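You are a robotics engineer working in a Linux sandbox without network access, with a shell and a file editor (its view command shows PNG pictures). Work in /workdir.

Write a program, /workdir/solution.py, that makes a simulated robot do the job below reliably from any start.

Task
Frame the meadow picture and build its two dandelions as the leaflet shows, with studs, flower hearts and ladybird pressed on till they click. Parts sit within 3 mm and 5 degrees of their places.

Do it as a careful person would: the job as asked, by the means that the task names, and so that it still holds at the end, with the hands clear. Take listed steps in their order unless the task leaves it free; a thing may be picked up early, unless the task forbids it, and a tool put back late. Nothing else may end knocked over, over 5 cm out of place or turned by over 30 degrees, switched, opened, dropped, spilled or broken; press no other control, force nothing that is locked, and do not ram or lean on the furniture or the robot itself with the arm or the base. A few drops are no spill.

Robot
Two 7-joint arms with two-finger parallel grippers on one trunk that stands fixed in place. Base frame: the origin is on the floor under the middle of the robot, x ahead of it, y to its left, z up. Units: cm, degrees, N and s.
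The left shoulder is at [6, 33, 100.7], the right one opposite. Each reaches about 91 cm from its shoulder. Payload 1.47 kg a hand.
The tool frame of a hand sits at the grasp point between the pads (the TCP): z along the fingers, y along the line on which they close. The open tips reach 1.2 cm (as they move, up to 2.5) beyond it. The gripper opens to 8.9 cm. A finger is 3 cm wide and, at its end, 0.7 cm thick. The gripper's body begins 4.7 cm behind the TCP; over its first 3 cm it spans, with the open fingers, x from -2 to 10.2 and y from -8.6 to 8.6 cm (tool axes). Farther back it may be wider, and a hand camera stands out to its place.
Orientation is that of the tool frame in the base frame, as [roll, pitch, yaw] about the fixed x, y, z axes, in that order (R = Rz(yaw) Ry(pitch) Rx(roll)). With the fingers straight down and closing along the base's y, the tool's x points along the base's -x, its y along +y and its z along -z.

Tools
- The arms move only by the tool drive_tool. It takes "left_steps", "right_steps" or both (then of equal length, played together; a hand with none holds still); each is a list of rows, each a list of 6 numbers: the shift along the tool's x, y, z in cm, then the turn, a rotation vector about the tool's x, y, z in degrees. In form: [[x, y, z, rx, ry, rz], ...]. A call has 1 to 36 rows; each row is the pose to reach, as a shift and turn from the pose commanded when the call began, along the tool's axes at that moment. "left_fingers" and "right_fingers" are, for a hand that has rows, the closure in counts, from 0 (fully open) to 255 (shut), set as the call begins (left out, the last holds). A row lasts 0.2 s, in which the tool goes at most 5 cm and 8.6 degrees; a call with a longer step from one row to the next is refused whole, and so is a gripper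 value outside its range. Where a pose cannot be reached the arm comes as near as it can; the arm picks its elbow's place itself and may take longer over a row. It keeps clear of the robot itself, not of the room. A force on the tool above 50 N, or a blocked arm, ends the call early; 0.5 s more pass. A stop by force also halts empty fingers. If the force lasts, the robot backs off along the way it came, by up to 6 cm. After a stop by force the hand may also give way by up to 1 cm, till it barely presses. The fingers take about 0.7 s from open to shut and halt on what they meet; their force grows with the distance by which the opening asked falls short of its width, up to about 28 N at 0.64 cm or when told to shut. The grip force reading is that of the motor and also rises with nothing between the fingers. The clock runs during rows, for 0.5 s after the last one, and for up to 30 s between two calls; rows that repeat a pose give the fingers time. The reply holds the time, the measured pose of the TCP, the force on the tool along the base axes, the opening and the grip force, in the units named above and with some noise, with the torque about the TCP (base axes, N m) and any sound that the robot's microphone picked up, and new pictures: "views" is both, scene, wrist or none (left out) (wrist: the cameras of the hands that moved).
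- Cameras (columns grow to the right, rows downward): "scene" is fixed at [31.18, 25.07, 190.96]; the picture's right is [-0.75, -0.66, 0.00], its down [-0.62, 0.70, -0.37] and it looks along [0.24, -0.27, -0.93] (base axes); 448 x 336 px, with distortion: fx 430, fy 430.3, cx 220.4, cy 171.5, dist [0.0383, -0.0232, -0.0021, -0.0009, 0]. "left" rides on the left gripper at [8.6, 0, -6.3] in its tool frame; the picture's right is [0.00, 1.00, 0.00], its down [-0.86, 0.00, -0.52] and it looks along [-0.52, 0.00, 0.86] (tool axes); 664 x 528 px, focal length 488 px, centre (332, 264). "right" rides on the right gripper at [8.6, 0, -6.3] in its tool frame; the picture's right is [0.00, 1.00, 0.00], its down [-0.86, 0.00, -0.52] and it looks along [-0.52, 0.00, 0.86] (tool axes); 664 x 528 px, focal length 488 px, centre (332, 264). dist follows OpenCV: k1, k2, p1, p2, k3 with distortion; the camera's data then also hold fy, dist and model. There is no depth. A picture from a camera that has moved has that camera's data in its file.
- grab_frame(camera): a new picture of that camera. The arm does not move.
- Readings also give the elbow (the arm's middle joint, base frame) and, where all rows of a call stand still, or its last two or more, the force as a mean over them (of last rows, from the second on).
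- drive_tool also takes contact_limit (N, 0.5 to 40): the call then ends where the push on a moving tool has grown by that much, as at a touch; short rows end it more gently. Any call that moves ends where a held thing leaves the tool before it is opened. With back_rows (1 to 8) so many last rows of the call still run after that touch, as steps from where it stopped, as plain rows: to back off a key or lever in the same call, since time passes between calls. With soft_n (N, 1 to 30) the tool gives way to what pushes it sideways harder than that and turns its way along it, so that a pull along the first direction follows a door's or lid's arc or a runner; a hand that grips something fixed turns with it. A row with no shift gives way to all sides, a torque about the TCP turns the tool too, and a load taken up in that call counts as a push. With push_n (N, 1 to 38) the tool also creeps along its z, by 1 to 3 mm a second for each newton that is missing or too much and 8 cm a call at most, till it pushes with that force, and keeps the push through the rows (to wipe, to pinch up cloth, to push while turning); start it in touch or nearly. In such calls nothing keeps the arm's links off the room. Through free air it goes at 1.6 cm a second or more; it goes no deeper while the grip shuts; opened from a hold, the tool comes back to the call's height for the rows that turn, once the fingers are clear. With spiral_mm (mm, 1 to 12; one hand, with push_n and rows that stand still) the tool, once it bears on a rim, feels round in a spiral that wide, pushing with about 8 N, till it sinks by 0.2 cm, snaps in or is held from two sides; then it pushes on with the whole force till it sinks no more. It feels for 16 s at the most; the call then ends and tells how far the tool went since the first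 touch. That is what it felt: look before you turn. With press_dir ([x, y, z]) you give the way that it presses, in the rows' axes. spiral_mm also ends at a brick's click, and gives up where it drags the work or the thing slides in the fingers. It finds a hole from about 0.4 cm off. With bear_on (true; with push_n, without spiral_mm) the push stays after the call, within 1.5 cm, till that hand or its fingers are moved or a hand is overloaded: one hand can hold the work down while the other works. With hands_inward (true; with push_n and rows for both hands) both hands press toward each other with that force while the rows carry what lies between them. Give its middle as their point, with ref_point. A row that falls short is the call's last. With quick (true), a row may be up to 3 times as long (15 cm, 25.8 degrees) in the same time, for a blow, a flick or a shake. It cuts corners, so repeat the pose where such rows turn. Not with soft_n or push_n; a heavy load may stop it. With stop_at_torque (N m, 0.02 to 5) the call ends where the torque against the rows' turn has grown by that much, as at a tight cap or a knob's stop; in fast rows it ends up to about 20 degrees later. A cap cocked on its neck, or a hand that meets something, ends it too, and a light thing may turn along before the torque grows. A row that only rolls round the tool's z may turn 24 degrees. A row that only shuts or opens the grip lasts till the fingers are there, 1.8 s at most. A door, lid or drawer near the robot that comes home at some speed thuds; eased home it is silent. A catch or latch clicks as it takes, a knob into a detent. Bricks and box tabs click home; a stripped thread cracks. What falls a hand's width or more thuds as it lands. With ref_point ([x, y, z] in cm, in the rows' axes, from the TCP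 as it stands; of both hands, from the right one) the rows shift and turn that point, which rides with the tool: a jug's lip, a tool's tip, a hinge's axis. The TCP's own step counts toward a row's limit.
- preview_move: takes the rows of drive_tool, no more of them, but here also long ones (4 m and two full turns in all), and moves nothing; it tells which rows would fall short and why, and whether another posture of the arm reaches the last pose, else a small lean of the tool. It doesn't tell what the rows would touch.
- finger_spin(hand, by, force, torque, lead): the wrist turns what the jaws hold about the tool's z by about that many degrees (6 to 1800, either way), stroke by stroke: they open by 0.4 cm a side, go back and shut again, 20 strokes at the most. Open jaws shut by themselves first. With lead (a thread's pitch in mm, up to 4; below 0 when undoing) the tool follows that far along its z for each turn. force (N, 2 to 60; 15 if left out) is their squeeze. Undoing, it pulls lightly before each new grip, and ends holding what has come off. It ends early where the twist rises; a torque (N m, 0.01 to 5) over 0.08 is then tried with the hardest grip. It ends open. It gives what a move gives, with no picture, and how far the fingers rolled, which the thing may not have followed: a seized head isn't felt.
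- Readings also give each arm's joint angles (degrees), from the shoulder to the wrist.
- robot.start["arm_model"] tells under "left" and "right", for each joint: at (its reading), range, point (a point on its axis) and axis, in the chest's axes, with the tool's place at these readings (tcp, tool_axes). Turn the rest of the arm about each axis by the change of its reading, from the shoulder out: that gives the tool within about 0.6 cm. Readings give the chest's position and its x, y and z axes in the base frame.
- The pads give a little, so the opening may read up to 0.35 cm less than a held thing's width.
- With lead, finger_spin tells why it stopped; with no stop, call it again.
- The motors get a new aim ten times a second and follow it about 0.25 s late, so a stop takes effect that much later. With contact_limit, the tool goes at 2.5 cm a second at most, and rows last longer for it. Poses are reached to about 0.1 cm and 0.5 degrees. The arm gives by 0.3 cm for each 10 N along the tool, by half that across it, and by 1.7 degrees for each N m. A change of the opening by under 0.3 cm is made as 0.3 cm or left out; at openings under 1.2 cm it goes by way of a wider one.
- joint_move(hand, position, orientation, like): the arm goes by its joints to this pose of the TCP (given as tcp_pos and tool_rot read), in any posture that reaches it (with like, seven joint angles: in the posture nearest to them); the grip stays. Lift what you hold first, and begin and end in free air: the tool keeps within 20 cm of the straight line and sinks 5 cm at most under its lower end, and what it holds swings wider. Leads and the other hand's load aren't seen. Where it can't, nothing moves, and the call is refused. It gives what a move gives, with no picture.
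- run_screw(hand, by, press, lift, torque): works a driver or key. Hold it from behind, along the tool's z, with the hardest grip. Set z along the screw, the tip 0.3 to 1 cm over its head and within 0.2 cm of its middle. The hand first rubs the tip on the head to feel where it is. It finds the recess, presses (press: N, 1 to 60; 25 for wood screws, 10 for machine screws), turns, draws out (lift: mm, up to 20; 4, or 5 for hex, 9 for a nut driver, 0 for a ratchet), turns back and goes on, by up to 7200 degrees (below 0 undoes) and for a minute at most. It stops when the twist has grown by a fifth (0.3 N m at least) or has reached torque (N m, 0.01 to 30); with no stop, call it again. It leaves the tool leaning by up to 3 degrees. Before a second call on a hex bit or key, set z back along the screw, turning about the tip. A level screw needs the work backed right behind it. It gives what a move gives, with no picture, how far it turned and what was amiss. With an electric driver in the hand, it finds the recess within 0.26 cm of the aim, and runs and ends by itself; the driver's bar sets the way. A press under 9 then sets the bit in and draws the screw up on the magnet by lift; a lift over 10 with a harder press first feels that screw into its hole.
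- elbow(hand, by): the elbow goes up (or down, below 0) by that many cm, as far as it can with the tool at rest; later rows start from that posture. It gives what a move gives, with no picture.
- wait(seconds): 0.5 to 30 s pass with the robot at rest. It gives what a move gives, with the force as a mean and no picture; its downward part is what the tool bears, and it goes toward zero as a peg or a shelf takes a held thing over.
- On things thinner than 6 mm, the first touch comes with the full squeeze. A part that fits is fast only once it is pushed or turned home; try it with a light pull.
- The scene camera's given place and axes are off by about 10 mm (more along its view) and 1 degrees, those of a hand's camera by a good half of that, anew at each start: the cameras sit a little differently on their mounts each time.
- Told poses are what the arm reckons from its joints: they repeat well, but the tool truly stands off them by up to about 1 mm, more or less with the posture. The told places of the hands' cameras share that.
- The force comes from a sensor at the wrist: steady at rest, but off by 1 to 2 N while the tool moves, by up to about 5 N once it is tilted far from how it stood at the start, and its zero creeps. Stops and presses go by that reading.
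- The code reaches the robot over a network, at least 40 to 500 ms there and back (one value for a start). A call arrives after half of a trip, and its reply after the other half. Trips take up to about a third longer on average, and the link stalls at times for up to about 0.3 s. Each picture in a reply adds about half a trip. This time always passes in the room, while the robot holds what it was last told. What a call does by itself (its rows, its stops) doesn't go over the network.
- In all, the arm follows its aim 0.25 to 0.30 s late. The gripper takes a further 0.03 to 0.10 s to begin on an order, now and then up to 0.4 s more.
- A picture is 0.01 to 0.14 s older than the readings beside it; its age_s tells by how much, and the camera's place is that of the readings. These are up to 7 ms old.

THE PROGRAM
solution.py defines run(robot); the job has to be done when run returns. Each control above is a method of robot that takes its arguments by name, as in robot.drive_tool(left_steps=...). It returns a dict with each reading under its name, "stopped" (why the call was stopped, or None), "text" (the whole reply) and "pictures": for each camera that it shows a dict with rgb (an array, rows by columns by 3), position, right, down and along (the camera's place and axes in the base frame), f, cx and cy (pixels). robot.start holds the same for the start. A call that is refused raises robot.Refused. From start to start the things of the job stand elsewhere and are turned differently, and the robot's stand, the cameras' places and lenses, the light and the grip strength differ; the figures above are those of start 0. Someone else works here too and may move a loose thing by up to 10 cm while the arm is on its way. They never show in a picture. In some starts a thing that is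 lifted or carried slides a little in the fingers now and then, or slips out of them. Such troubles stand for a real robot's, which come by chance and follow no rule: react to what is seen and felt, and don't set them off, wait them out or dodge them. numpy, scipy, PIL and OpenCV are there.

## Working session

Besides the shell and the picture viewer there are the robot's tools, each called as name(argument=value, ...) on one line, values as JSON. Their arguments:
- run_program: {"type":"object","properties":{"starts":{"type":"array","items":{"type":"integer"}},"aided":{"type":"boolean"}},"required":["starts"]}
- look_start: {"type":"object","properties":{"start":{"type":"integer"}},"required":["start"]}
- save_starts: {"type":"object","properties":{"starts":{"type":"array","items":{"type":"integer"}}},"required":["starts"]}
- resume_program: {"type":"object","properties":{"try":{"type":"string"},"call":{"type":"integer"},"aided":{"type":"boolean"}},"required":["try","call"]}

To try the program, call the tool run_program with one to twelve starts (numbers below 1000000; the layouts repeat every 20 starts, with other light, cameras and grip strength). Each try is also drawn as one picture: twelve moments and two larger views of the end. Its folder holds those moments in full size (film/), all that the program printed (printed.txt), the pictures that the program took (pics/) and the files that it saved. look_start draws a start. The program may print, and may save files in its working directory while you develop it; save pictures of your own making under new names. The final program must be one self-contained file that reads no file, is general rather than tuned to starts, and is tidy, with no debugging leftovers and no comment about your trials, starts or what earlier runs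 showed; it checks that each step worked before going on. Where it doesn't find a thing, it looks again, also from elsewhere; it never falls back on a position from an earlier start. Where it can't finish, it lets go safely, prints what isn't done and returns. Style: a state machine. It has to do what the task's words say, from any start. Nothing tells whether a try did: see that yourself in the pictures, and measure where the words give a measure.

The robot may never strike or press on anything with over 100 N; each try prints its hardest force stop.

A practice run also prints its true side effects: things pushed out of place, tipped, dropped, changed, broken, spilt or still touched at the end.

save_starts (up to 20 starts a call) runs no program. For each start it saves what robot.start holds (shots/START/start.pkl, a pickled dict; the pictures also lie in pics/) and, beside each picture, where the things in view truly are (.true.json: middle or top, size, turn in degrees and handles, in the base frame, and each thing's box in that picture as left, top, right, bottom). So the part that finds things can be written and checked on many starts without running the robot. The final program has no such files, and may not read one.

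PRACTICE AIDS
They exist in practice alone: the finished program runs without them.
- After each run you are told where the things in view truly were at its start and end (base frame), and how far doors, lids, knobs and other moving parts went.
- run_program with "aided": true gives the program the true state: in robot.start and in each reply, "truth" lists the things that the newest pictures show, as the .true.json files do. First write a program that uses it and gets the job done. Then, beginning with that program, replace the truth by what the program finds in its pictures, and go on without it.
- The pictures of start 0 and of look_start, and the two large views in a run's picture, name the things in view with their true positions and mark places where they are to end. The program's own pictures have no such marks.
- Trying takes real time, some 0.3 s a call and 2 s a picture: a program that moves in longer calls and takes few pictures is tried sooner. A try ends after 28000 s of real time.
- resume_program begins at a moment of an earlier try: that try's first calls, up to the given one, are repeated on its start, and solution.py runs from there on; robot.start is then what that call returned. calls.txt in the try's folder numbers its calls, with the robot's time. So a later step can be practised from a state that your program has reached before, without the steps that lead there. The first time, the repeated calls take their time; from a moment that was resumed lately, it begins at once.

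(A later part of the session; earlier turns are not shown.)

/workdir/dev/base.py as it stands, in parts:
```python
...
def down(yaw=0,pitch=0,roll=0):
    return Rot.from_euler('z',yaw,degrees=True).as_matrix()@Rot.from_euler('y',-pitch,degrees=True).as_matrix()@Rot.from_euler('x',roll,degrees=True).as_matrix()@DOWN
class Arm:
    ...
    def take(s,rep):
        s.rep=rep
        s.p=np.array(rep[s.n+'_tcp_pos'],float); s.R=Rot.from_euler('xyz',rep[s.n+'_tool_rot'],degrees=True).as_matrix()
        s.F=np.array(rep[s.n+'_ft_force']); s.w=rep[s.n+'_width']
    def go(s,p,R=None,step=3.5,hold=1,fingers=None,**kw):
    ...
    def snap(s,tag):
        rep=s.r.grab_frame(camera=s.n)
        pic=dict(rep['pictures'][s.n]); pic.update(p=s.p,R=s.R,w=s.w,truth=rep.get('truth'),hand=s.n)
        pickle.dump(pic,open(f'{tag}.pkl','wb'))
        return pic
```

run_program(starts=[0], aided=true)

```text
start 0: the program ran to its end; ended at 60 s after 50 calls; force stops 0; side effects: none; picture: runs/003_start0/film.png
truly, at the start (base frame, cm): long frame rail middle [46.1, 1.5, 74.9], turned -90.0 degrees; short frame rail middle [78.2, -31.9, 74.9], turned 98.0 degrees; long frame rail middle [52.2, -1.7, 74.9], turned -95.0 degrees; short frame rail middle [59.9, -36.0, 74.9], turned 91.0 degrees; calyx middle [58.3, 29.6, 74.4], turned -48.0 degrees; wide petal ring middle [52.0, 21.1, 74.4], turned -24.0 degrees; small petal ring middle [69.1, 24.2, 74.4], turned 82.0 degrees; calyx middle [76.1, 34.0, 74.4], turned 49.0 degrees; wide petal ring middle [61.0, 20.1, 74.4], turned -55.0 degrees; small petal ring middle [81.2, 26.6, 74.4], turned -8.0 degrees; corner stud middle [65.0, -24.3, 74.7], turned -154.0 degrees; corner stud middle [45.5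, -31.3, 74.7], turned -47.0 degrees; corner stud middle [45.7, -22.6, 74.7], turned -114.0 degrees; corner stud middle [67.2, -33.1, 74.7], turned 20.0 degrees; flower heart middle [66.8, 39.1, 74.7], turned -75.0 degrees; flower heart middle [45.6, 20.0, 74.7], turned 61.0 degrees
truly, at the end (base frame, cm): long frame rail middle [46.1, 1.5, 74.9], turned -90.0 degrees; short frame rail middle [78.2, -31.9, 74.9], turned 98.0 degrees; long frame rail middle [52.2, -1.7, 74.9], turned -95.0 degrees; short frame rail middle [59.9, -36.0, 74.9], turned 91.0 degrees; calyx middle [58.3, 29.6, 74.4], turned -48.0 degrees; wide petal ring middle [52.0, 21.1, 74.4], turned -24.0 degrees; small petal ring middle [69.1, 24.2, 74.4], turned 82.0 degrees; calyx middle [76.1, 34.0, 74.4], turned 49.0 degrees; wide petal ring middle [61.0, 20.1, 74.4], turned -55.0 degrees; small petal ring middle [81.2, 26.6, 74.4], turned -8.0 degrees; corner stud middle [65.0, -24.3, 74.7], turned -154.0 degrees; corner stud middle [45.5, -31.3, 74.7], turned -47.0 degrees; corner stud middle [45.7, -22.6, 74.7], turned -114.0 degrees; flower heart middle [66.8, 39.1, 74.7], turned -75.0 degrees; flower heart middle [45.6, 20.0, 74.7], turned 61.0 degrees; meadow picture middle [66.7, 1.5, 76.6], turned -90.0 degrees
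force: [0.4, -0.5, 0.6]
right_wrist_torque: [0.05, 0.01, 0.0]
right_width: 0.0
right_grasp_force: 23.2
right_joint angles: [21.5, 36.2, -7.7, 102.0, 6.7, 42.0, -169.7]
right_elbow: [26.33, -25.81, 121.28]
right joints allow a turn about the tool's z of: [360.0, -40.0]
chest position: [-0.02, 0.01, 100.69]
chest axes: [[1.0, 0.0, 0.0], [0.0, 1.0, 0.0], [0.0, 0.0, 1.0]]
stopped in row 14 (right hand): the force on the tool changed by as much as was asked; the commanded pose now lies on the row's line, as far along as the tool got
[ 62.05 -18.47  76.75] [-0.1 -0.1  0.2]
t: 18.4
left_tcp_pos: [34.31, 61.41, 108.97]
left_tool_rot: [179.9, 0.1, -179.9]
left_ft_force: [-0.4, 0.1, 0.2]
left_wrist_torque: [-0.01, -0.05, 0.0]
left_width: 8.88
left_grasp_force: 0.0
left_joint angles: [-37.2, -15.2, -6.8, 112.5, -1.8, 82.4, 136.6]
left_elbow: [3.5, 31.9, 130.29]
right_tcp_pos: [61.97, -13.05, 76.78]
right_tool_rot: [180.0, 0.3, 180.0]
right_ft_force: [0.2, -0.1, -0.1]
right_wrist_torque: [0.02, 0.03, -0.01]
right_width: 0.0
right_grasp_force: 22.5
right_joint angles: [25.2, 38.3, -6.4, 97.5, 5.5, 44.2, -163.8]
right_elbow: [26.4, -24.1, 120.5]
right joints allow a turn about the tool's z of: [360.0, -40.0]
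chest position: [-0.02, 0.01, 100.69]
chest axes: [[1.0, 0.0, 0.0], [0.0, 1.0, 0.0], [0.0, 0.0, 1.0]]
[58, -2, 100] [58.   -2.02 99.98] [33.8, 26.6, -4.2, 76.1, 2.2, 77.3, -150.6]
[62, -2, 100] [61.4  -2.01 99.93] [28.0, 52.5, -2.4, 32.0, 6.6, 104.5, -152.3]
[66, -8, 98] [65.96 -8.05 98.06] [29.2, 38.9, -11.2, 60.2, 6.9, 81.5, -115.6]
[66, -8, 98] [66.01 -7.97 98.05] [34.2, 39.9, -20.1, 60.1, 12.8, 81.9, -73.6]
[66, -8, 100] [ 65.99  -8.   100.01] [36.6, 41.2, -26.0, 56.0, 16.7, 85.9, -29.4]
[64, -8, 103] [ 64.02  -8.03 103.02] [42.8, 38.4, -35.3, 58.1, 21.2, 89.0, 13.4]
[66, -12, 92] [ 66.02 -11.96  91.87] [33.0, 37.0, -20.1, 75.0, 13.0, 70.4, -77.7]
[66, 2, 92] [65.87  1.96 91.98] [36.6, 54.5, -15.3, 44.1, 12.4, 82.6, -64.3]
[60, 4, 90] [60.02  3.95 90.01] [41.2, 40.9, -10.5, 70.2, 7.3, 69.4, -104.4]
[58, -2, 92] [57.99 -1.93 92.03] [33.0, 28.5, -2.7, 86.2, 1.2, 65.3, -149.8]
[60, -8, 90] [60.01 -8.03 89.93] [1.2, 30.6, 29.6, 90.7, -16.1, 63.1, -175.2]
[56, -10, 82] [ 56.01 -10.05  82.09] [3.2, 27.7, 23.7, 107.8, -14.7, 47.6, -145.6]
[56, 5, 82] [56.01  5.1  81.96] [19.4, 42.2, 23.9, 84.9, -19.1, 56.8, -131.9]
[66, -8, 84] [65.93 -8.11 84.  ] [7.3, 44.9, 22.5, 76.1, -17.8, 62.7, -147.6]
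[66, 2, 84] [65.97  2.04 84.06] [19.2, 56.7, 22.0, 55.0, -19.3, 71.1, -141.9]
```

```bash
cd /workdir && grep -A3 PREV runs/003_start0/printed.txt | cut -c1-700 | head -60; grep -n "stopped" runs/003_start0/printed.txt; grep -m1 -A12 "^t: " runs/003_start0/printed.txt | tail -5; python3 -c "
import pickle,cv2,numpy as np
def im(t): return pickle.load(open(f'runs/003_start0/{t}.pkl','rb'))['rgb'][:,:,::-1]
ims=[im(f'c{k}') for k in range(15)]+[im('a')]
cv2.imwrite('v/b.png',cv2.resize(np.vstack([np.hstack(ims[k*4:k*4+4]) for k in range(4)]),None,fx=.75,fy=.75,interpolation=cv2.INTER_AREA))
for k in range(15):
    for th in pickle.load(open(f'runs/003_start0/c{k}.pkl','rb'))['truth']:
        if 'mead' in th['name'] or 'lady' in th['name']: print(k,th)
"
```

```text
PREV [76, -33, 77] every row is in reach {'stopped': None, 'every row is in reach': '', 'pictures': {}}
PREV [77, -33, 77] every row is in reach {'stopped': None, 'every row is in reach': '', 'pictures': {}}
PREV [78, -33, 77] every row is in reach {'stopped': None, 'every row is in reach': '', 'pictures': {}}
PREV [80, -33, 77] right hand would fall short: row 1 (row 1: joint 7 at its end (1 is at the shoulder); short by 2.0 cm and 0.0 degrees; no clear posture reaches the last pose from here; it does with the tool turned by [0.0, -15.0, 0.0] degrees about the base axes) {'stopped': None, 'right hand would fall short': 'row 1 (row 1: joint 7 at its end (1 is at the shoulder); short by 2.0 cm and 0.0 degrees; no clear posture reaches the last pose from here; it does with the tool turned by [0.0, -15.0, 0.0] degrees about the base axes)', 'pictures': {}}
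PREV [84, -33, 77] every row is in reach {'stopped': None, 'every row is in reach': '', 'pictures': {}}
PREV [86, -33, 77] every row is in reach {'stopped': None, 'every row is in reach': '', 'pictures': {}}
PREV [88, -33, 77] every row is in reach {'stopped': None, 'every row is in reach': '', 'pictures': {}}
PREV [90, -33, 77] right hand would fall short: row 1 (row 1: joint 7 at its end (1 is at the shoulder); short by 0.7 cm and 1.0 degrees; no clear posture reaches the last pose from here) {'stopped': None, 'right hand would fall short': 'row 1 (row 1: joint 7 at its end (1 is at the shoulder); short by 0.7 cm and 1.0 degrees; no clear posture reaches the last pose from here)', 'pictures': {}}
PREV [91, -33, 77] every row is in reach {'stopped': None, 'every row is in reach': '', 'pictures': {}}
PREV [70, -8, 77] every row is in reach {'stopped': None, 'every row is in reach': '', 'pictures': {}}
PREV [70, -8, 77] every row is in reach {'stopped': None, 'every row is in reach': '', 'pictures': {}}
stopped stopped in row 14 (right hand): the force on the tool changed by as much as was asked; the commanded pose now lies on the row's line, as far along as the tool got
t: 10.2
left_tcp_pos: [34.31, 61.41, 108.97]
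1:PREV [76, -33, 77] every row is in reach {'stopped': None, 'every row is in reach': '', 'pictures': {}}
2:PREV [77, -33, 77] every row is in reach {'stopped': None, 'every row is in reach': '', 'pictures': {}}
3:PREV [78, -33, 77] every row is in reach {'stopped': None, 'every row is in reach': '', 'pictures': {}}
4:PREV [80, -33, 77] right hand would fall short: row 1 (row 1: joint 7 at its end (1 is at the shoulder); short by 2.0 cm and 0.0 degrees; no clear posture reaches the last pose from here; it does with the tool turned by [0.0, -15.0, 0.0] degrees about the base axes) {'stopped': None, 'right hand would fall short': 'row 1 (row 1: joint 7 at its end (1 is at the shoulder); short by 2.0 cm and 0.0 degrees; no clear posture reaches the last pose from here; it does with the tool turned by [0.0, -15.0, 0.0] degrees about the base axes)', 'pictures': {}}
5:PREV [84, -33, 77] every row is in reach {'stopped': None, 'every row is in reach': '', 'pictures': {}}
6:PREV [86, -33, 77] every row is in reach {'stopped': None, 'every row is in reach': '', 'pictures': {}}
7:PREV [88, -33, 77] every row is in reach {'stopped': None, 'every row is in reach': '', 'pictures': {}}
8:PREV [90, -33, 77] right hand would fall short: row 1 (row 1: joint 7 at its end (1 is at the shoulder); short by 0.7 cm and 1.0 degrees; no clear posture reaches the last pose from here) {'stopped': None, 'right hand would fall short': 'row 1 (row 1: joint 7 at its end (1 is at the shoulder); short by 0.7 cm and 1.0 degrees; no clear posture reaches the last pose from here)', 'pictures': {}}
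9:PREV [91, -33, 77] every row is in reach {'stopped': None, 'every row is in reach': '', 'pictures': {}}
10:PREV [70, -8, 77] every row is in reach {'stopped': None, 'every row is in reach': '', 'pictures': {}}
11:PREV [70, -8, 77] every row is in reach {'stopped': None, 'every row is in reach': '', 'pictures': {}}
12:stopped stopped in row 14 (right hand): the force on the tool changed by as much as was asked; the commanded pose now lies on the row's line, as far along as the tool got
33:stopped in row 14 (right hand): the force on the tool changed by as much as was asked; the commanded pose now lies on the row's line, as far along as the tool got
left_elbow: [3.5, 31.9, 130.29]
right_tcp_pos: [61.98, -18.48, 76.45]
right_tool_rot: [180.0, 0.3, 180.0]
right_ft_force: [0.4, -0.5, 0.6]
right_wrist_torque: [0.05, 0.01, 0.0]
```

View /workdir/v/b.png

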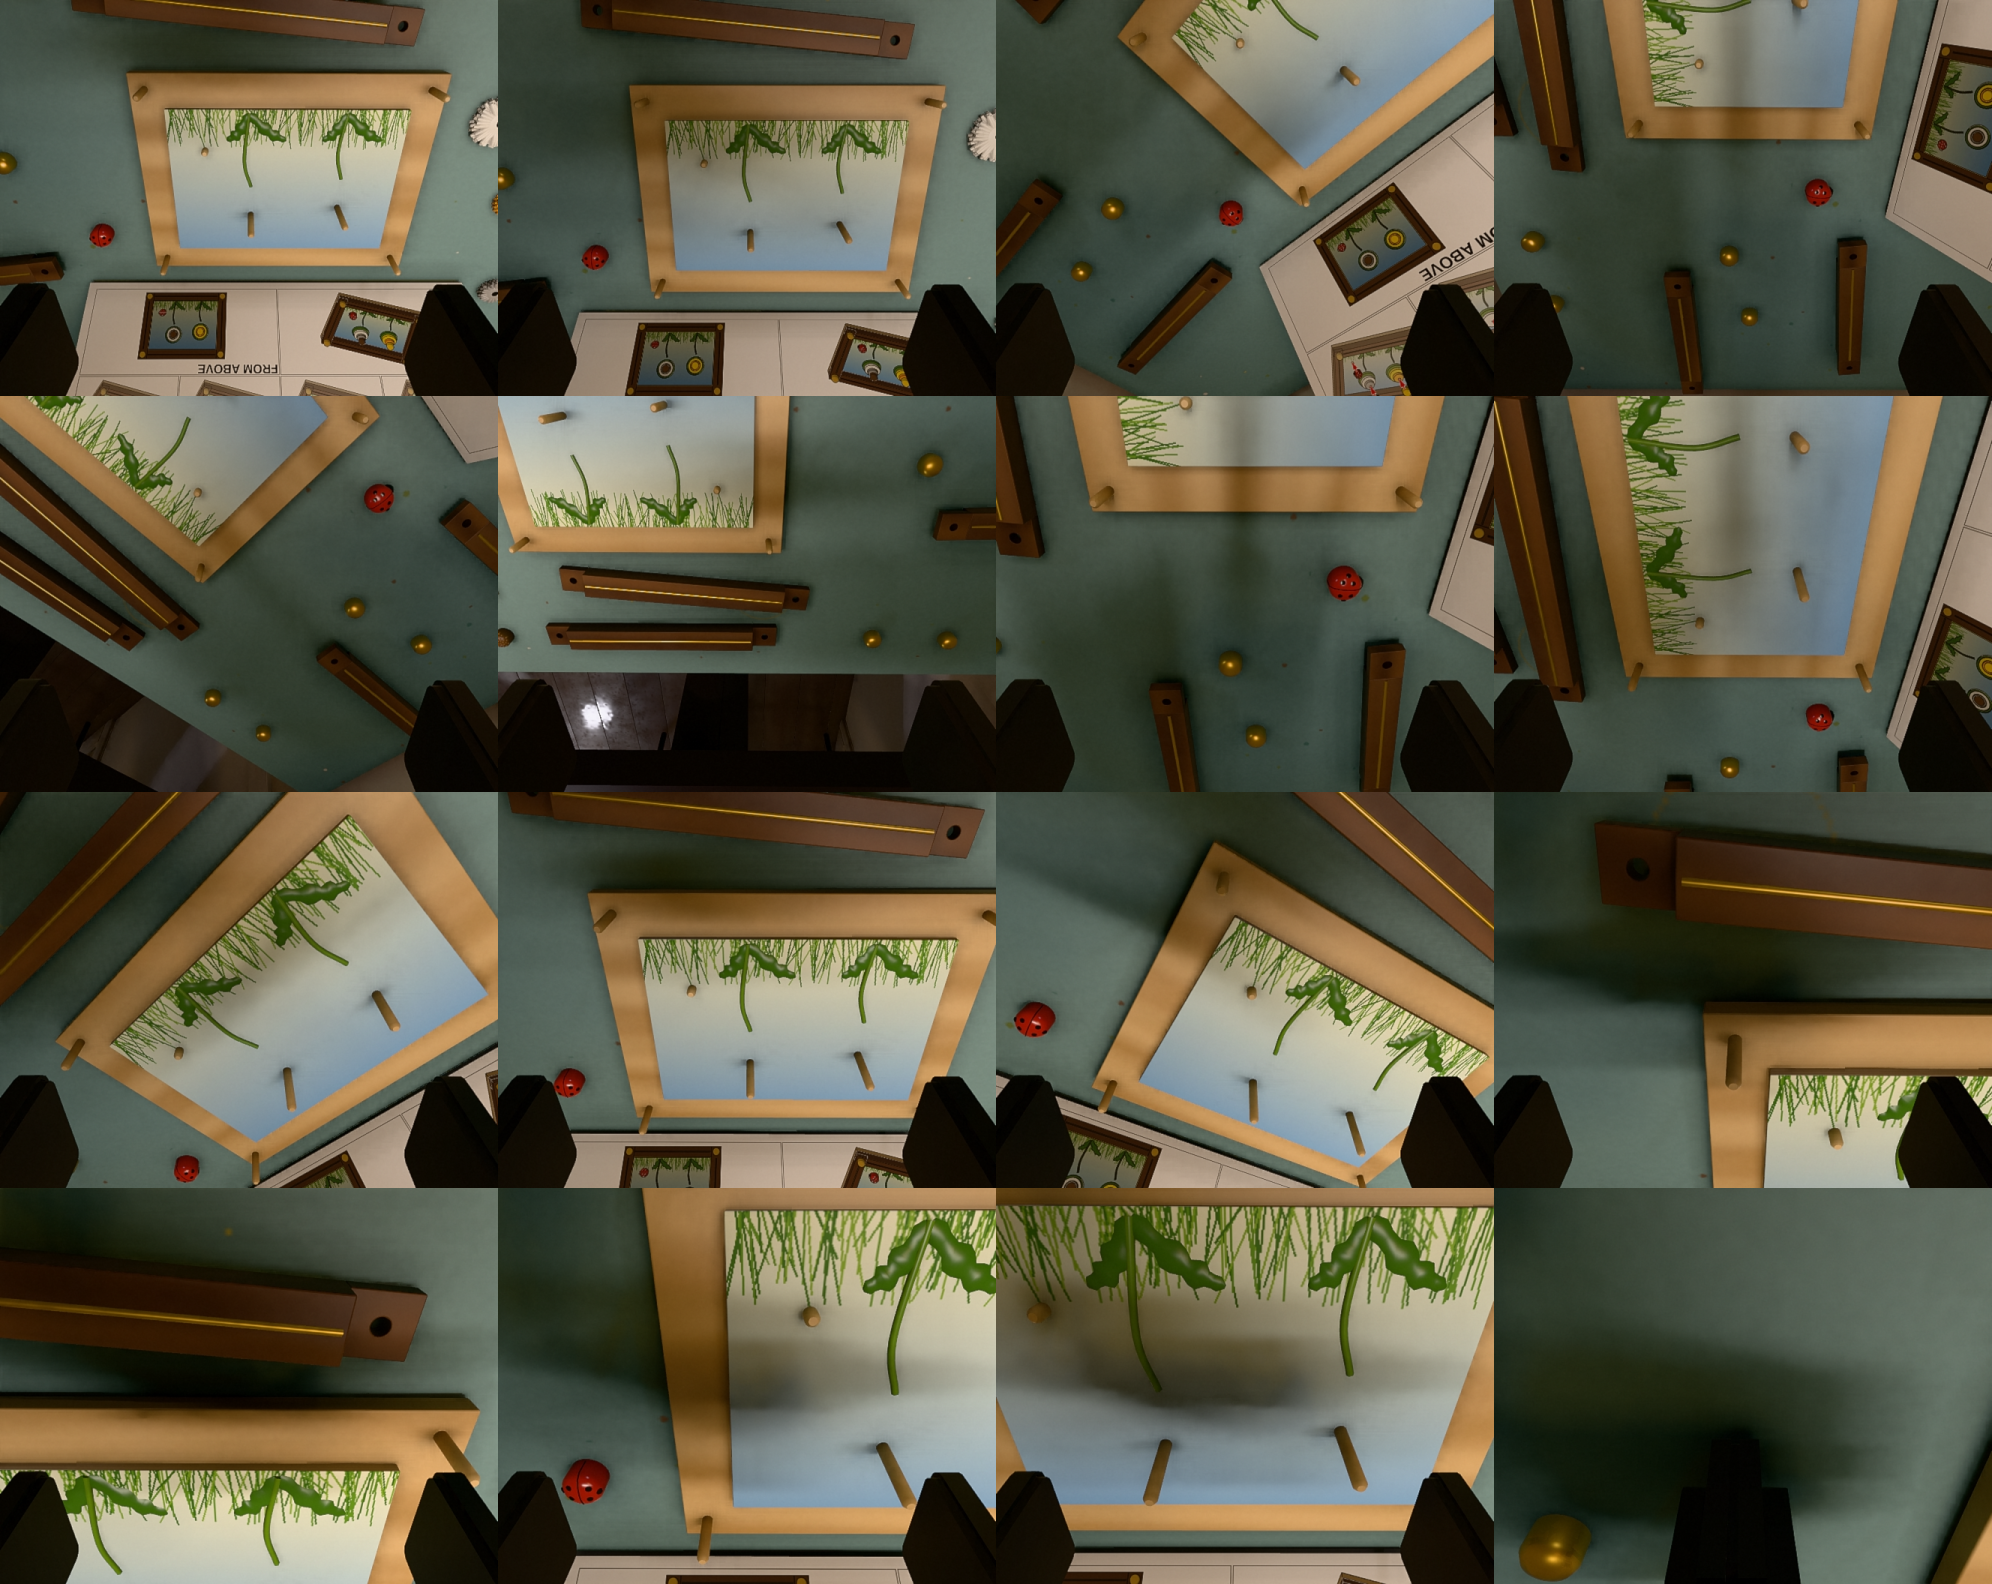

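```bash
cd /workdir && cat dev/base.py > solution.py; cat >> solution.py <<'EOF'
def run(robot):
    R=Arm(robot,'right'); L=Arm(robot,'left')
    R.go([66.7,-14,90],down(0,0),fingers=255)
    R.go([66.7,-14,76.75],down(0,0))
    for y in (-12.5,-12,-11.5,-11,-10):
        R.go([66.7,y,76.75],down(0,0),step=.2,contact_limit=10,hold=3); print(R.p,R.F)
        if R.rep['stopped']: break
    R.go([66.7,-14,76.75],step=1)
    R.go([66.7,-14,90])
    R.go([58,-2,100],fingers=0); R.snap('b')
EOF
```

```text
(no output)
```

run_program(starts=[0], aided=true)

```text
start 0: the program ran to its end; ended at 22 s after 11 calls; force stops 0; side effects: none; picture: runs/004_start0/film.png
truly, at the start (base frame, cm): long frame rail middle [46.1, 1.5, 74.9], turned -90.0 degrees; short frame rail middle [78.2, -31.9, 74.9], turned 98.0 degrees; long frame rail middle [52.2, -1.7, 74.9], turned -95.0 degrees; short frame rail middle [59.9, -36.0, 74.9], turned 91.0 degrees; calyx middle [58.3, 29.6, 74.4], turned -48.0 degrees; wide petal ring middle [52.0, 21.1, 74.4], turned -24.0 degrees; small petal ring middle [69.1, 24.2, 74.4], turned 82.0 degrees; calyx middle [76.1, 34.0, 74.4], turned 49.0 degrees; wide petal ring middle [61.0, 20.1, 74.4], turned -55.0 degrees; small petal ring middle [81.2, 26.6, 74.4], turned -8.0 degrees; corner stud middle [65.0, -24.3, 74.7], turned -154.0 degrees; corner stud middle [45.5, -31.3, 74.7], turned -47.0 degrees; corner stud middle [45.7, -22.6, 74.7], turned -114.0 degrees; corner stud middle [67.2, -33.1, 74.7], turned 20.0 degrees; flower heart middle [66.8, 39.1, 74.7], turned -75.0 degrees; flower heart middle [45.6, 20.0, 74.7], turned 61.0 degrees
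truly, at the end (base frame, cm): long frame rail middle [46.1, 1.5, 74.9], turned -90.0 degrees; short frame rail middle [78.2, -31.9, 74.9], turned 98.0 degrees; long frame rail middle [52.2, -1.7, 74.9], turned -95.0 degrees; short frame rail middle [59.9, -36.0, 74.9], turned 91.0 degrees; calyx middle [58.3, 29.6, 74.4], turned -48.0 degrees; wide petal ring middle [52.0, 21.1, 74.4], turned -24.0 degrees; small petal ring middle [69.1, 24.2, 74.4], turned 82.0 degrees; calyx middle [76.1, 34.0, 74.4], turned 49.0 degrees; wide petal ring middle [61.0, 20.1, 74.4], turned -55.0 degrees; small petal ring middle [81.2, 26.6, 74.4], turned -8.0 degrees; corner stud middle [65.0, -24.3, 74.7], turned -154.0 degrees; corner stud middle [45.5, -31.3, 74.7], turned -47.0 degrees; corner stud middle [45.7, -22.6, 74.7], turned -114.0 degrees; flower heart middle [66.8, 39.1, 74.7], turned -75.0 degrees; flower heart middle [45.6, 20.0, 74.7], turned 61.0 degrees; ladybird button middle [73.1, -16.8, 74.8], turned -3.0 degrees
[ 66.7  -12.57  76.79] [ 0.6 -1.3  0.2]
[ 66.69 -11.95  76.8 ] [ 0.3 -0.9  0.2]
[ 66.68 -11.55  76.74] [ 0.1 -1.3  0.1]
[ 66.73 -10.93  76.77] [-0.1 -1.3  0.4]
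[ 66.69 -10.04  76.72] [-0.4 -1.   0.3]
```

```bash
cd /workdir && cat dev/base.py > solution.py; cat >> solution.py <<'EOF'
def run(robot):
    R=Arm(robot,'right'); L=Arm(robot,'left')
    R.go([66.7,-14,90],down(0,0),fingers=255)
    R.go([66.7,-14,76.75],down(0,0))
    for y in (-12.5,-8,-2):
        R.go([66.7,y,76.75],down(0,0),step=.4,contact_limit=10,hold=3); print(R.p,R.F)
        if R.rep['stopped']: break
    R.go([66.7,-8,76.75],step=1)
    R.go([66.7,-8,90])
    R.go([58,4,100],fingers=0); R.snap('b')
EOF
```

```text
(no output)
```

run_program(starts=[0], aided=true)

```text
start 0: the program ran to its end; ended at 16 s after 8 calls; force stops 0; side effects: none; picture: runs/005_start0/film.png
truly, at the start (base frame, cm): long frame rail middle [46.1, 1.5, 74.9], turned -90.0 degrees; short frame rail middle [78.2, -31.9, 74.9], turned 98.0 degrees; long frame rail middle [52.2, -1.7, 74.9], turned -95.0 degrees; short frame rail middle [59.9, -36.0, 74.9], turned 91.0 degrees; calyx middle [58.3, 29.6, 74.4], turned -48.0 degrees; wide petal ring middle [52.0, 21.1, 74.4], turned -24.0 degrees; small petal ring middle [69.1, 24.2, 74.4], turned 82.0 degrees; calyx middle [76.1, 34.0, 74.4], turned 49.0 degrees; wide petal ring middle [61.0, 20.1, 74.4], turned -55.0 degrees; small petal ring middle [81.2, 26.6, 74.4], turned -8.0 degrees; corner stud middle [65.0, -24.3, 74.7], turned -154.0 degrees; corner stud middle [45.5, -31.3, 74.7], turned -47.0 degrees; corner stud middle [45.7, -22.6, 74.7], turned -114.0 degrees; corner stud middle [67.2, -33.1, 74.7], turned 20.0 degrees; flower heart middle [66.8, 39.1, 74.7], turned -75.0 degrees; flower heart middle [45.6, 20.0, 74.7], turned 61.0 degrees
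truly, at the end (base frame, cm): long frame rail middle [46.1, 1.5, 74.9], turned -90.0 degrees; short frame rail middle [78.2, -31.9, 74.9], turned 98.0 degrees; long frame rail middle [52.2, -1.7, 74.9], turned -95.0 degrees; short frame rail middle [59.9, -36.0, 74.9], turned 91.0 degrees; calyx middle [58.3, 29.6, 74.4], turned -48.0 degrees; wide petal ring middle [52.0, 21.1, 74.4], turned -24.0 degrees; small petal ring middle [69.1, 24.2, 74.4], turned 82.0 degrees; calyx middle [76.1, 34.0, 74.4], turned 49.0 degrees; wide petal ring middle [60.9, 20.8, 74.4], turned -54.0 degrees; small petal ring middle [81.2, 26.6, 74.4], turned -8.0 degrees; corner stud middle [45.7, -22.6, 74.7], turned -114.0 degrees; flower heart middle [66.8, 39.1, 74.7], turned -75.0 degrees; flower heart middle [45.6, 20.0, 74.7], turned 61.0 degrees; ladybird button middle [73.1, -16.8, 74.8], turned -3.0 degrees; meadow picture middle [66.7, 5.5, 76.6], turned -89.0 degrees; dandelion leaflet middle [89.4, 1.5, 87.3], turned -90.0 degrees
[ 66.72 -12.55  76.8 ] [-0.2 -1.6  0.9]
stopped stopped in row 12 (right hand): the force on the tool changed by as much as was asked; the commanded pose now lies on the row's line, as far along as the tool got
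[66.64 -8.24 76.88] [0.5 1.8 2.6]
```

```bash
cd /workdir && cat dev/base.py > solution.py; cat >> solution.py <<'EOF'
def run(robot):
    R=Arm(robot,'right'); L=Arm(robot,'left')
    R.go([58,-10.2,90],down(0,0),fingers=150)
    R.go([58,-10.2,78.2],down(0,0))
    R.go([58,-10.2,78.2],down(0,0),fingers=255,hold=3); print(R.w)
    for k in range(1,9):
        R.go([58-k*.9,-10.2-k*.1,78.2],down(0,0),step=.4,hold=2); print(R.p,R.F,R.rep['right_wrist_torque'])
        if R.rep['stopped']: break
    R.go(R.p,fingers=150,hold=3)
    R.go(R.p+[0,0,12])
    R.go([52,0,100],fingers=0); R.snap('b')
EOF
```

```text
(no output)
```

run_program(starts=[0], aided=true)

```text
start 0: the program ran to its end; ended at 27 s after 15 calls; force stops 0; side effects: none; picture: runs/006_start0/film.png
truly, at the start (base frame, cm): long frame rail middle [46.1, 1.5, 74.9], turned -90.0 degrees; short frame rail middle [78.2, -31.9, 74.9], turned 98.0 degrees; long frame rail middle [52.2, -1.7, 74.9], turned -95.0 degrees; short frame rail middle [59.9, -36.0, 74.9], turned 91.0 degrees; calyx middle [58.3, 29.6, 74.4], turned -48.0 degrees; wide petal ring middle [52.0, 21.1, 74.4], turned -24.0 degrees; small petal ring middle [69.1, 24.2, 74.4], turned 82.0 degrees; calyx middle [76.1, 34.0, 74.4], turned 49.0 degrees; wide petal ring middle [61.0, 20.1, 74.4], turned -55.0 degrees; small petal ring middle [81.2, 26.6, 74.4], turned -8.0 degrees; corner stud middle [65.0, -24.3, 74.7], turned -154.0 degrees; corner stud middle [45.5, -31.3, 74.7], turned -47.0 degrees; corner stud middle [45.7, -22.6, 74.7], turned -114.0 degrees; corner stud middle [67.2, -33.1, 74.7], turned 20.0 degrees; flower heart middle [66.8, 39.1, 74.7], turned -75.0 degrees; flower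 heart middle [45.6, 20.0, 74.7], turned 61.0 degrees
truly, at the end (base frame, cm): long frame rail middle [45.9, 1.5, 74.9], turned -91.0 degrees; short frame rail middle [78.2, -31.9, 74.9], turned 98.0 degrees; long frame rail middle [50.0, -1.7, 74.9], turned -101.0 degrees; calyx middle [58.3, 29.6, 74.4], turned -48.0 degrees; wide petal ring middle [52.0, 21.1, 74.4], turned -24.0 degrees; small petal ring middle [69.1, 24.2, 74.4], turned 82.0 degrees; calyx middle [76.1, 34.0, 74.4], turned 49.0 degrees; wide petal ring middle [61.0, 20.1, 74.4], turned -55.0 degrees; small petal ring middle [81.2, 26.6, 74.4], turned -8.0 degrees; corner stud middle [65.0, -24.3, 74.7], turned -154.0 degrees; corner stud middle [45.5, -31.3, 74.7], turned -47.0 degrees; corner stud middle [45.7, -22.6, 74.7], turned -114.0 degrees; flower heart middle [66.8, 39.1, 74.7], turned -75.0 degrees; flower heart middle [45.6, 20.0, 74.7], turned 61.0 degrees; ladybird button middle [73.1, -16.8, 74.8], turned -3.0 degrees; meadow picture middle [61.7, -1.1, 76.6], turned -101.0 degrees
0.6
[ 57.07 -10.3   78.21] [0.2 0.  0.1] [0.02, -0.05, -0.02]
[ 56.23 -10.42  78.2 ] [1.2 0.5 2.1] [-0.02, -0.05, 0.0]
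[ 55.38 -10.48  78.21] [2.1 0.8 2.8] [-0.02, -0.08, -0.01]
[ 54.25 -10.58  78.21] [0.6 0.2 3.4] [0.02, -0.05, 0.01]
[ 53.63 -10.68  78.28] [2.1 0.7 3.3] [-0.02, -0.01, -0.04]
[ 52.57 -10.77  78.29] [2.1 1.3 4. ] [0.08, 0.01, -0.01]
[ 51.81 -10.94  78.27] [3.2 0.7 5.6] [-0.02, 0.06, 0.0]
[ 50.91 -10.99  78.29] [3.6 0.4 7. ] [-0.03, 0.07, -0.03]
```

```bash
cd /workdir && cat dev/base.py > solution.py; cat >> solution.py <<'EOF'
def run(robot):
    A=Arm(robot,'right')
    cp,cR=A.p.copy(),A.R.copy()
    def go(p,R,step=3.5,hold=0,tag=''):
        nonlocal cp,cR
        d=cR.T@(np.array(p,float)-cp); rv=Rot.from_matrix(cR.T@R).as_rotvec(degrees=True)
        n=int(max(1,np.ceil(np.linalg.norm(d)/step),np.ceil(np.linalg.norm(rv)/7.5)))
        rows=[list(map(float,np.r_[d,rv]*min(1,(i+1)/n))) for i in range(n+hold)]
        rep=robot.drive_tool(right_steps=rows); A.take(rep); cp,cR=np.array(p,float),R
        show(tag+str(np.round(p,2)))
    def show(tag):
        print(tag,'err',np.round(A.p-cp,2),np.round(Rot.from_matrix(A.R@cR.T).as_rotvec(degrees=True),2),A.rep['t'])
    def wait(t):
        A.take(robot.wait(seconds=t)); show('   wait')
    go([55,-10,90],down(0)); wait(.5); wait(.5); wait(2)
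    go([55,-10,82],down(0)); wait(.5); wait(.5)
    go([55,-10,81],down(0),step=.3); wait(.5)
    for k in range(5): go([55+.05*(k+1),-10,81],down(0))
    for k in range(5): go([55.25,-10+.05*(k+1),81],down(0))
    for k in range(5): go([55.25,-9.75-.05*(k+1),81],down(0))
    for k in range(5): go([55.25,-10,81-.2*(k+1)],down(0))
    go([55,-10,88],down(0))
    go([60,-5,88],down(-90)); wait(.5); wait(.5)
    for k in range(5): go([60,-5,88],down(-90+.1*(k+1)))
    go([60,-5,82],down(-90),hold=2); wait(.5)
    go([68,-5,82],down(-90),hold=2); wait(.5)
    go([68,-5,80],down(-90),step=.3); wait(.5)
    go([45,-25,82],down(-90),hold=2); wait(.5)
    go([45,-25,82],down(0),hold=2); wait(.5)
    go([45,-25,82],down(0),hold=0); wait(.5)
EOF
```

```text
(no output)
```

run_program(starts=[0])

```text
start 0: the program ran to its end; ended at 65 s after 50 calls; force stops 0; side effects: none; picture: runs/007_start0/film.png
truly, at the start (base frame, cm): long frame rail middle [46.1, 1.5, 74.9], turned -90.0 degrees; short frame rail middle [78.2, -31.9, 74.9], turned 98.0 degrees; long frame rail middle [52.2, -1.7, 74.9], turned -95.0 degrees; short frame rail middle [59.9, -36.0, 74.9], turned 91.0 degrees; calyx middle [58.3, 29.6, 74.4], turned -48.0 degrees; wide petal ring middle [52.0, 21.1, 74.4], turned -24.0 degrees; small petal ring middle [69.1, 24.2, 74.4], turned 82.0 degrees; calyx middle [76.1, 34.0, 74.4], turned 49.0 degrees; wide petal ring middle [61.0, 20.1, 74.4], turned -55.0 degrees; small petal ring middle [81.2, 26.6, 74.4], turned -8.0 degrees; corner stud middle [65.0, -24.3, 74.7], turned -154.0 degrees; corner stud middle [45.5, -31.3, 74.7], turned -47.0 degrees; corner stud middle [45.7, -22.6, 74.7], turned -114.0 degrees;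 corner stud middle [67.2, -33.1, 74.7], turned 20.0 degrees; flower heart middle [66.8, 39.1, 74.7], turned -75.0 degrees; flower heart middle [45.6, 20.0, 74.7], turned 61.0 degrees
truly, at the end (base frame, cm): long frame rail middle [46.1, 1.5, 74.9], turned -90.0 degrees; short frame rail middle [78.2, -31.9, 74.9], turned 98.0 degrees; long frame rail middle [52.2, -1.7, 74.9], turned -95.0 degrees; short frame rail middle [59.9, -36.0, 74.9], turned 91.0 degrees; calyx middle [58.3, 29.6, 74.4], turned -48.0 degrees; wide petal ring middle [52.0, 21.1, 74.4], turned -24.0 degrees; small petal ring middle [69.1, 24.2, 74.4], turned 82.0 degrees; calyx middle [76.1, 34.0, 74.4], turned 49.0 degrees; wide petal ring middle [61.0, 20.1, 74.4], turned -55.0 degrees; small petal ring middle [81.2, 26.6, 74.4], turned -8.0 degrees; corner stud middle [65.0, -24.3, 74.7], turned -154.0 degrees; corner stud middle [45.5, -31.3, 74.7], turned -47.0 degrees; corner stud middle [45.7, -22.6, 74.7], turned -114.0 degrees; corner stud middle [67.2, -33.1, 74.7], turned 20.0 degrees; flower heart middle [66.8, 39.1, 74.7], turned -75.0 degrees; flower heart middle [45.6, 20.0, 74.7], turned 61.0 degrees
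0.04] [-0.   0.1  0. ] 12.8
   wait err [ 0.   -0.02  0.07] [-0. -0.  0.] 14.0
[ 55.05 -10.    81.  ] err [0.05 0.03 0.09] [-0. -0.  0.] 14.9
[ 55.1 -10.   81. ] err [-0.01  0.02  0.07] [-0. -0.  0.] 15.9
[ 55.15 -10.    81.  ] err [ 0.01 -0.07  0.08] [-0. -0.  0.] 16.8
[ 55.2 -10.   81. ] err [0.04 0.02 0.08] [-0. -0.  0.] 17.8
[ 55.25 -10.    81.  ] err [-0.02  0.01  0.06] [-0. -0.  0.] 18.8
[55.25 -9.95 81.  ] err [-0.02 -0.04  0.06] [-0. -0.  0.] 19.7
[55.25 -9.9  81.  ] err [ 0.07 -0.03  0.05] [-0. -0.  0.] 20.6
[55.25 -9.85 81.  ] err [-0.02  0.    0.04] [-0. -0.  0.] 21.6
[55.25 -9.8  81.  ] err [-0.01 -0.06  0.05] [-0. -0.  0.] 22.5
[55.25 -9.75 81.  ] err [0.   0.05 0.05] [-0. -0.  0.] 23.5
[55.25 -9.8  81.  ] err [-0.02 -0.07  0.05] [-0. -0.  0.] 24.5
[55.25 -9.85 81.  ] err [-0.01 -0.01  0.06] [-0. -0.  0.] 25.5
[55.25 -9.9  81.  ] err [-0.02  0.04  0.06] [-0. -0.  0.] 26.5
[55.25 -9.95 81.  ] err [0.08 0.   0.05] [-0. -0.  0.] 27.4
[ 55.25 -10.    81.  ] err [-0.01 -0.01  0.04] [-0. -0.  0.] 28.4
[ 55.25 -10.    80.8 ] err [-0.02  0.    0.06] [-0. -0.  0.] 29.3
[ 55.25 -10.    80.6 ] err [-0.01  0.01  0.04] [-0. -0.  0.] 30.3
[ 55.25 -10.    80.4 ] err [-0.03  0.    0.03] [-0. -0.  0.] 31.2
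[ 55.25 -10.    80.2 ] err [-0.01 -0.01  0.02] [-0. -0.  0.] 32.2
[ 55.25 -10.    80.  ] err [ 0.   -0.01 -0.01] [-0. -0.  0.] 33.1
[ 55 -10  88] err [-0.03 -0.02  0.02] [-0. -0.  0.] 34.5
[60 -5 88] err [0.01 0.01 0.  ] [ 0.   0.2 -0.1] 37.8
   wait err [0.   0.   0.01] [0.1 0.2 0. ] 39.0
   wait err [0.   0.   0.01] [-0.   0.2 -0. ] 40.2
[60 -5 88] err [0.   0.   0.01] [-0.   0.2 -0.1] 41.2
[60 -5 88] err [0.   0.   0.01] [-0.   0.2 -0.2] 42.2
[60 -5 88] err [0.   0.   0.01] [-0.   0.2 -0.3] 43.2
[60 -5 88] err [0.   0.   0.01] [0.1 0.2 0.1] 44.1
[60 -5 88] err [0.01 0.   0.01] [0.1 0.2 0. ] 45.0
[60 -5 82] err [ 0.   -0.01  0.01] [ 0.1  0.  -0. ] 46.6
   wait err [ 0.   -0.02  0.03] [ 0.1  0.  -0. ] 47.9
[68 -5 82] err [ 0.01 -0.03  0.02] [ 0.2  0.  -0. ] 49.6
   wait err [ 0.   -0.03  0.02] [ 0.2  0.  -0. ] 50.9
[68 -5 80] err [ 0.   -0.02  0.04] [ 0.2  0.  -0. ] 53.0
   wait err [ 0.01 -0.02  0.04] [ 0.1  0.  -0. ] 54.2
[ 45 -25  82] err [-0.04 -0.02 -0.01] [ 0.2  0.  -0. ] 57.2
   wait err [-0.02 -0.01  0.  ] [ 0.1  0.  -0. ] 58.4
[ 45 -25  82] err [0.01 0.   0.03] [-0.1 -0.1  0.2] 61.9
   wait err [ 0.   -0.01  0.02] [-0.1 -0.1  0.1] 63.2
[ 45 -25  82] err [ 0.   -0.01  0.03] [-0.1 -0.1  0.1] 64.1
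   wait err [ 0.   -0.01  0.03] [-0.1 -0.1  0.1] 65.3
```

```bash
cd /workdir && head -24 runs/007_start0/printed.txt
```

```text
[ 55 -10  90] err [ 0.05 -0.01  0.01] [-0.   0.1  0. ] 2.3
   wait err [ 0.01 -0.01  0.01] [-0. -0.  0.] 3.5
   wait err [ 0.01 -0.02  0.01] [-0. -0.  0.] 4.8
   wait err [ 0.01 -0.02  0.01] [-0. -0.  0.] 7.5
[ 55 -10  82] err [ 0.01 -0.06  0.  ] [-0.   0.1  0. ] 8.8
   wait err [ 0.01 -0.07  0.02] [-0. -0.  0.] 10.0
   wait err [ 0.01 -0.07  0.01] [-0. -0.  0.] 11.2
[ 55 -10  81] err [-0.02 -0.03  0.04] [-0.   0.1  0. ] 12.8
   wait err [ 0.   -0.02  0.07] [-0. -0.  0.] 14.0
[ 55.05 -10.    81.  ] err [0.05 0.03 0.09] [-0. -0.  0.] 14.9
[ 55.1 -10.   81. ] err [-0.01  0.02  0.07] [-0. -0.  0.] 15.9
[ 55.15 -10.    81.  ] err [ 0.01 -0.07  0.08] [-0. -0.  0.] 16.8
[ 55.2 -10.   81. ] err [0.04 0.02 0.08] [-0. -0.  0.] 17.8
[ 55.25 -10.    81.  ] err [-0.02  0.01  0.06] [-0. -0.  0.] 18.8
[55.25 -9.95 81.  ] err [-0.02 -0.04  0.06] [-0. -0.  0.] 19.7
[55.25 -9.9  81.  ] err [ 0.07 -0.03  0.05] [-0. -0.  0.] 20.6
[55.25 -9.85 81.  ] err [-0.02  0.    0.04] [-0. -0.  0.] 21.6
[55.25 -9.8  81.  ] err [-0.01 -0.06  0.05] [-0. -0.  0.] 22.5
[55.25 -9.75 81.  ] err [0.   0.05 0.05] [-0. -0.  0.] 23.5
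[55.25 -9.8  81.  ] err [-0.02 -0.07  0.05] [-0. -0.  0.] 24.5
[55.25 -9.85 81.  ] err [-0.01 -0.01  0.06] [-0. -0.  0.] 25.5
[55.25 -9.9  81.  ] err [-0.02  0.04  0.06] [-0. -0.  0.] 26.5
[55.25 -9.95 81.  ] err [0.08 0.   0.05] [-0. -0.  0.] 27.4
[ 55.25 -10.    81.  ] err [-0.01 -0.01  0.04] [-0. -0.  0.] 28.4
```

```bash
cd /workdir && cat > dev/base.py <<'EOF'
import numpy as np, cv2, pickle, json
from scipy.spatial.transform import Rotation as Rot
DOWN=np.diag([-1.,1.,-1.])
def down(yaw=0,pitch=0,roll=0):
    return Rot.from_euler('z',yaw,degrees=True).as_matrix()@Rot.from_euler('y',-pitch,degrees=True).as_matrix()@Rot.from_euler('x',roll,degrees=True).as_matrix()@DOWN
def tip(w): return 1.2+np.sqrt(5.5**2-(w/2-.893)**2)-4.204
def cnt(w): return int(round(255*(1-w/8.9)))
class Arm:
    def __init__(s,robot,name):
        s.r=robot; s.n=name; s.take(robot.start); s.cp,s.cR=s.p.copy(),s.R.copy()
    def take(s,rep):
        s.rep=rep
        s.p=np.array(rep[s.n+'_tcp_pos'],float); s.R=Rot.from_euler('xyz',rep[s.n+'_tool_rot'],degrees=True).as_matrix()
        s.F=np.array(rep[s.n+'_ft_force']); s.w=rep[s.n+'_width']
    def go(s,p=None,R=None,step=3.5,hold=1,fingers=None,**kw):
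        R=s.cR if R is None else R; p=s.cp if p is None else np.array(p,float)
        d=s.cR.T@(p-s.cp); rv=Rot.from_matrix(s.cR.T@R).as_rotvec(degrees=True)
        n=int(max(1,np.ceil(np.linalg.norm(d)/step),np.ceil(np.linalg.norm(rv)/7.5)))
        rows=[list(map(float,np.r_[d,rv]*min(1,(i+1)/n))) for i in range(n+hold)]
        a={s.n+'_steps':rows}
        if fingers is not None: a[s.n+'_fingers']=int(fingers)
        rep=s.r.drive_tool(**a,**kw); s.take(rep)
        s.cp,s.cR=p,R
        if rep['stopped'] or np.linalg.norm(s.p-p)>.5: print('stopped',rep['stopped'],s.p,p); s.cp,s.cR=s.p,s.R
        return rep
    def snap(s,tag):
        rep=s.r.grab_frame(camera=s.n)
        pic=dict(rep['pictures'][s.n]); pic.update(p=s.p,R=s.R,w=s.w,truth=rep.get('truth'),hand=s.n)
        pickle.dump(pic,open(f'{tag}.pkl','wb'))
        return pic
EOF
cat dev/base.py > solution.py; cat >> solution.py <<'EOF'
def run(robot):
    R=Arm(robot,'right'); L=Arm(robot,'left')
    def show(A,B,p,w,yaw,tag,sgn):
        A.go([p[0],p[1],86],down(yaw),fingers=cnt(w+1.6))
        z=74+.15+tip(w)
        A.go([p[0],p[1],80]); A.snap(tag+'_above')
        A.go([p[0],p[1],z],step=1.5); A.snap(tag+'_open')
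        A.go(fingers=255,hold=3); print(tag,A.w,A.rep[A.n+'_grasp_force'],A.F,A.p); A.snap(tag+'_shut')
        A.go([p[0],p[1],z+5],step=1.5); A.snap(tag+'_held'); print(A.w,A.F)
        A.go([50,sgn*6,100],down(0)); B.snap(tag+'_side'); A.snap(tag+'_high')
        A.go([50,sgn*6,100],down(0,0,-sgn*35)); B.snap(tag+'_under')
        A.go([p[0],p[1],86],down(yaw)); A.go([p[0],p[1],z+.05],step=2); A.go(fingers=cnt(w+1.6),hold=2); A.go([p[0],p[1],88])
    L.go([50,25,108],down(0)); L.go([50,14,104],down(-90,55)); print(L.rep['left_joint angles'])
    show(R,L,[45.7,-22.6],1.9,0,'stud',-1)
    show(R,L,[73.1,-16.8],2.2,0,'lady',-1)
    L.go([45,45,108],down(0))
EOF
python3 - <<'EOF'
import re
s=open('/workdir/solution.py').read()
s=s.replace("L.go([50,25,108],down(0)); L.go([50,14,104],down(-90,55))","L.go([50,30,108],down(0)); L.go([50,14,102],down(0,0,-75))")
open('/workdir/solution.py','w').write(s)
EOF
python3 -c "
exec(open('/workdir/dev/base.py').read())
print(down(0,0,-75)); print(down(0,0,35))"
```

```text
[[-1.          0.          0.        ]
 [ 0.          0.25881905 -0.96592583]
 [ 0.         -0.96592583 -0.25881905]]
[[-1.          0.          0.        ]
 [ 0.          0.81915204  0.57357644]
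 [ 0.          0.57357644 -0.81915204]]
```

```bash
cd /workdir && cat dev/base.py > solution.py; cat >> solution.py <<'EOF'
def run(robot):
    R=Arm(robot,'right'); L=Arm(robot,'left')
    def show(A,B,p,w,yaw,tag,sgn,off=0):
        A.go([p[0],p[1],86],down(yaw),fingers=cnt(w+1.6))
        z=74+.15+tip(w)
        A.go([p[0],p[1],80]); A.snap(tag+'_above')
        A.go([p[0],p[1],z],step=1.5)
        A.go(fingers=255,hold=3); print(tag,A.w,A.rep[A.n+'_grasp_force'],A.F,A.p); A.snap(tag+'_shut')
        A.go([p[0],p[1],z+7],step=1.5); A.snap(tag+'_held'); print(A.w,A.F)
        A.go([50,sgn*1,100],down(0)); B.snap(tag+'_side')
        A.go([50,sgn*1,100],down(0,0,-sgn*65)); B.snap(tag+'_under')
        A.go([p[0],p[1],86],down(yaw)); A.go([p[0],p[1],z+.05],step=2); A.go(fingers=cnt(w+1.6),hold=2); A.go([p[0],p[1],88])
    L.go([50,30,108],down(0)); L.go([50,14,100],down(0,0,-85)); print(L.rep['left_joint angles'])
    show(R,L,[45.7,-22.6],1.9,0,'stud',-1)
    show(R,L,[73.1,-16.8],2.2,0,'lady',-1)
    show(R,L,[59.9,-37.5],2.6,-89,'short',-1)
    L.go([50,30,105],down(0))
    R.go([50,-30,108],down(0)); R.go([50,-14,100],down(0,0,85))
    show(L,R,[58.3,29.6],5.5,0,'calyx',1)
    show(L,R,[61,20.1],4.7,0,'white',1)
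    show(L,R,[69.1,24.2],3.3,0,'orange',1)
    show(L,R,[45.6,20],2.0,0,'brown',1)
EOF
```

```text
(no output)
```

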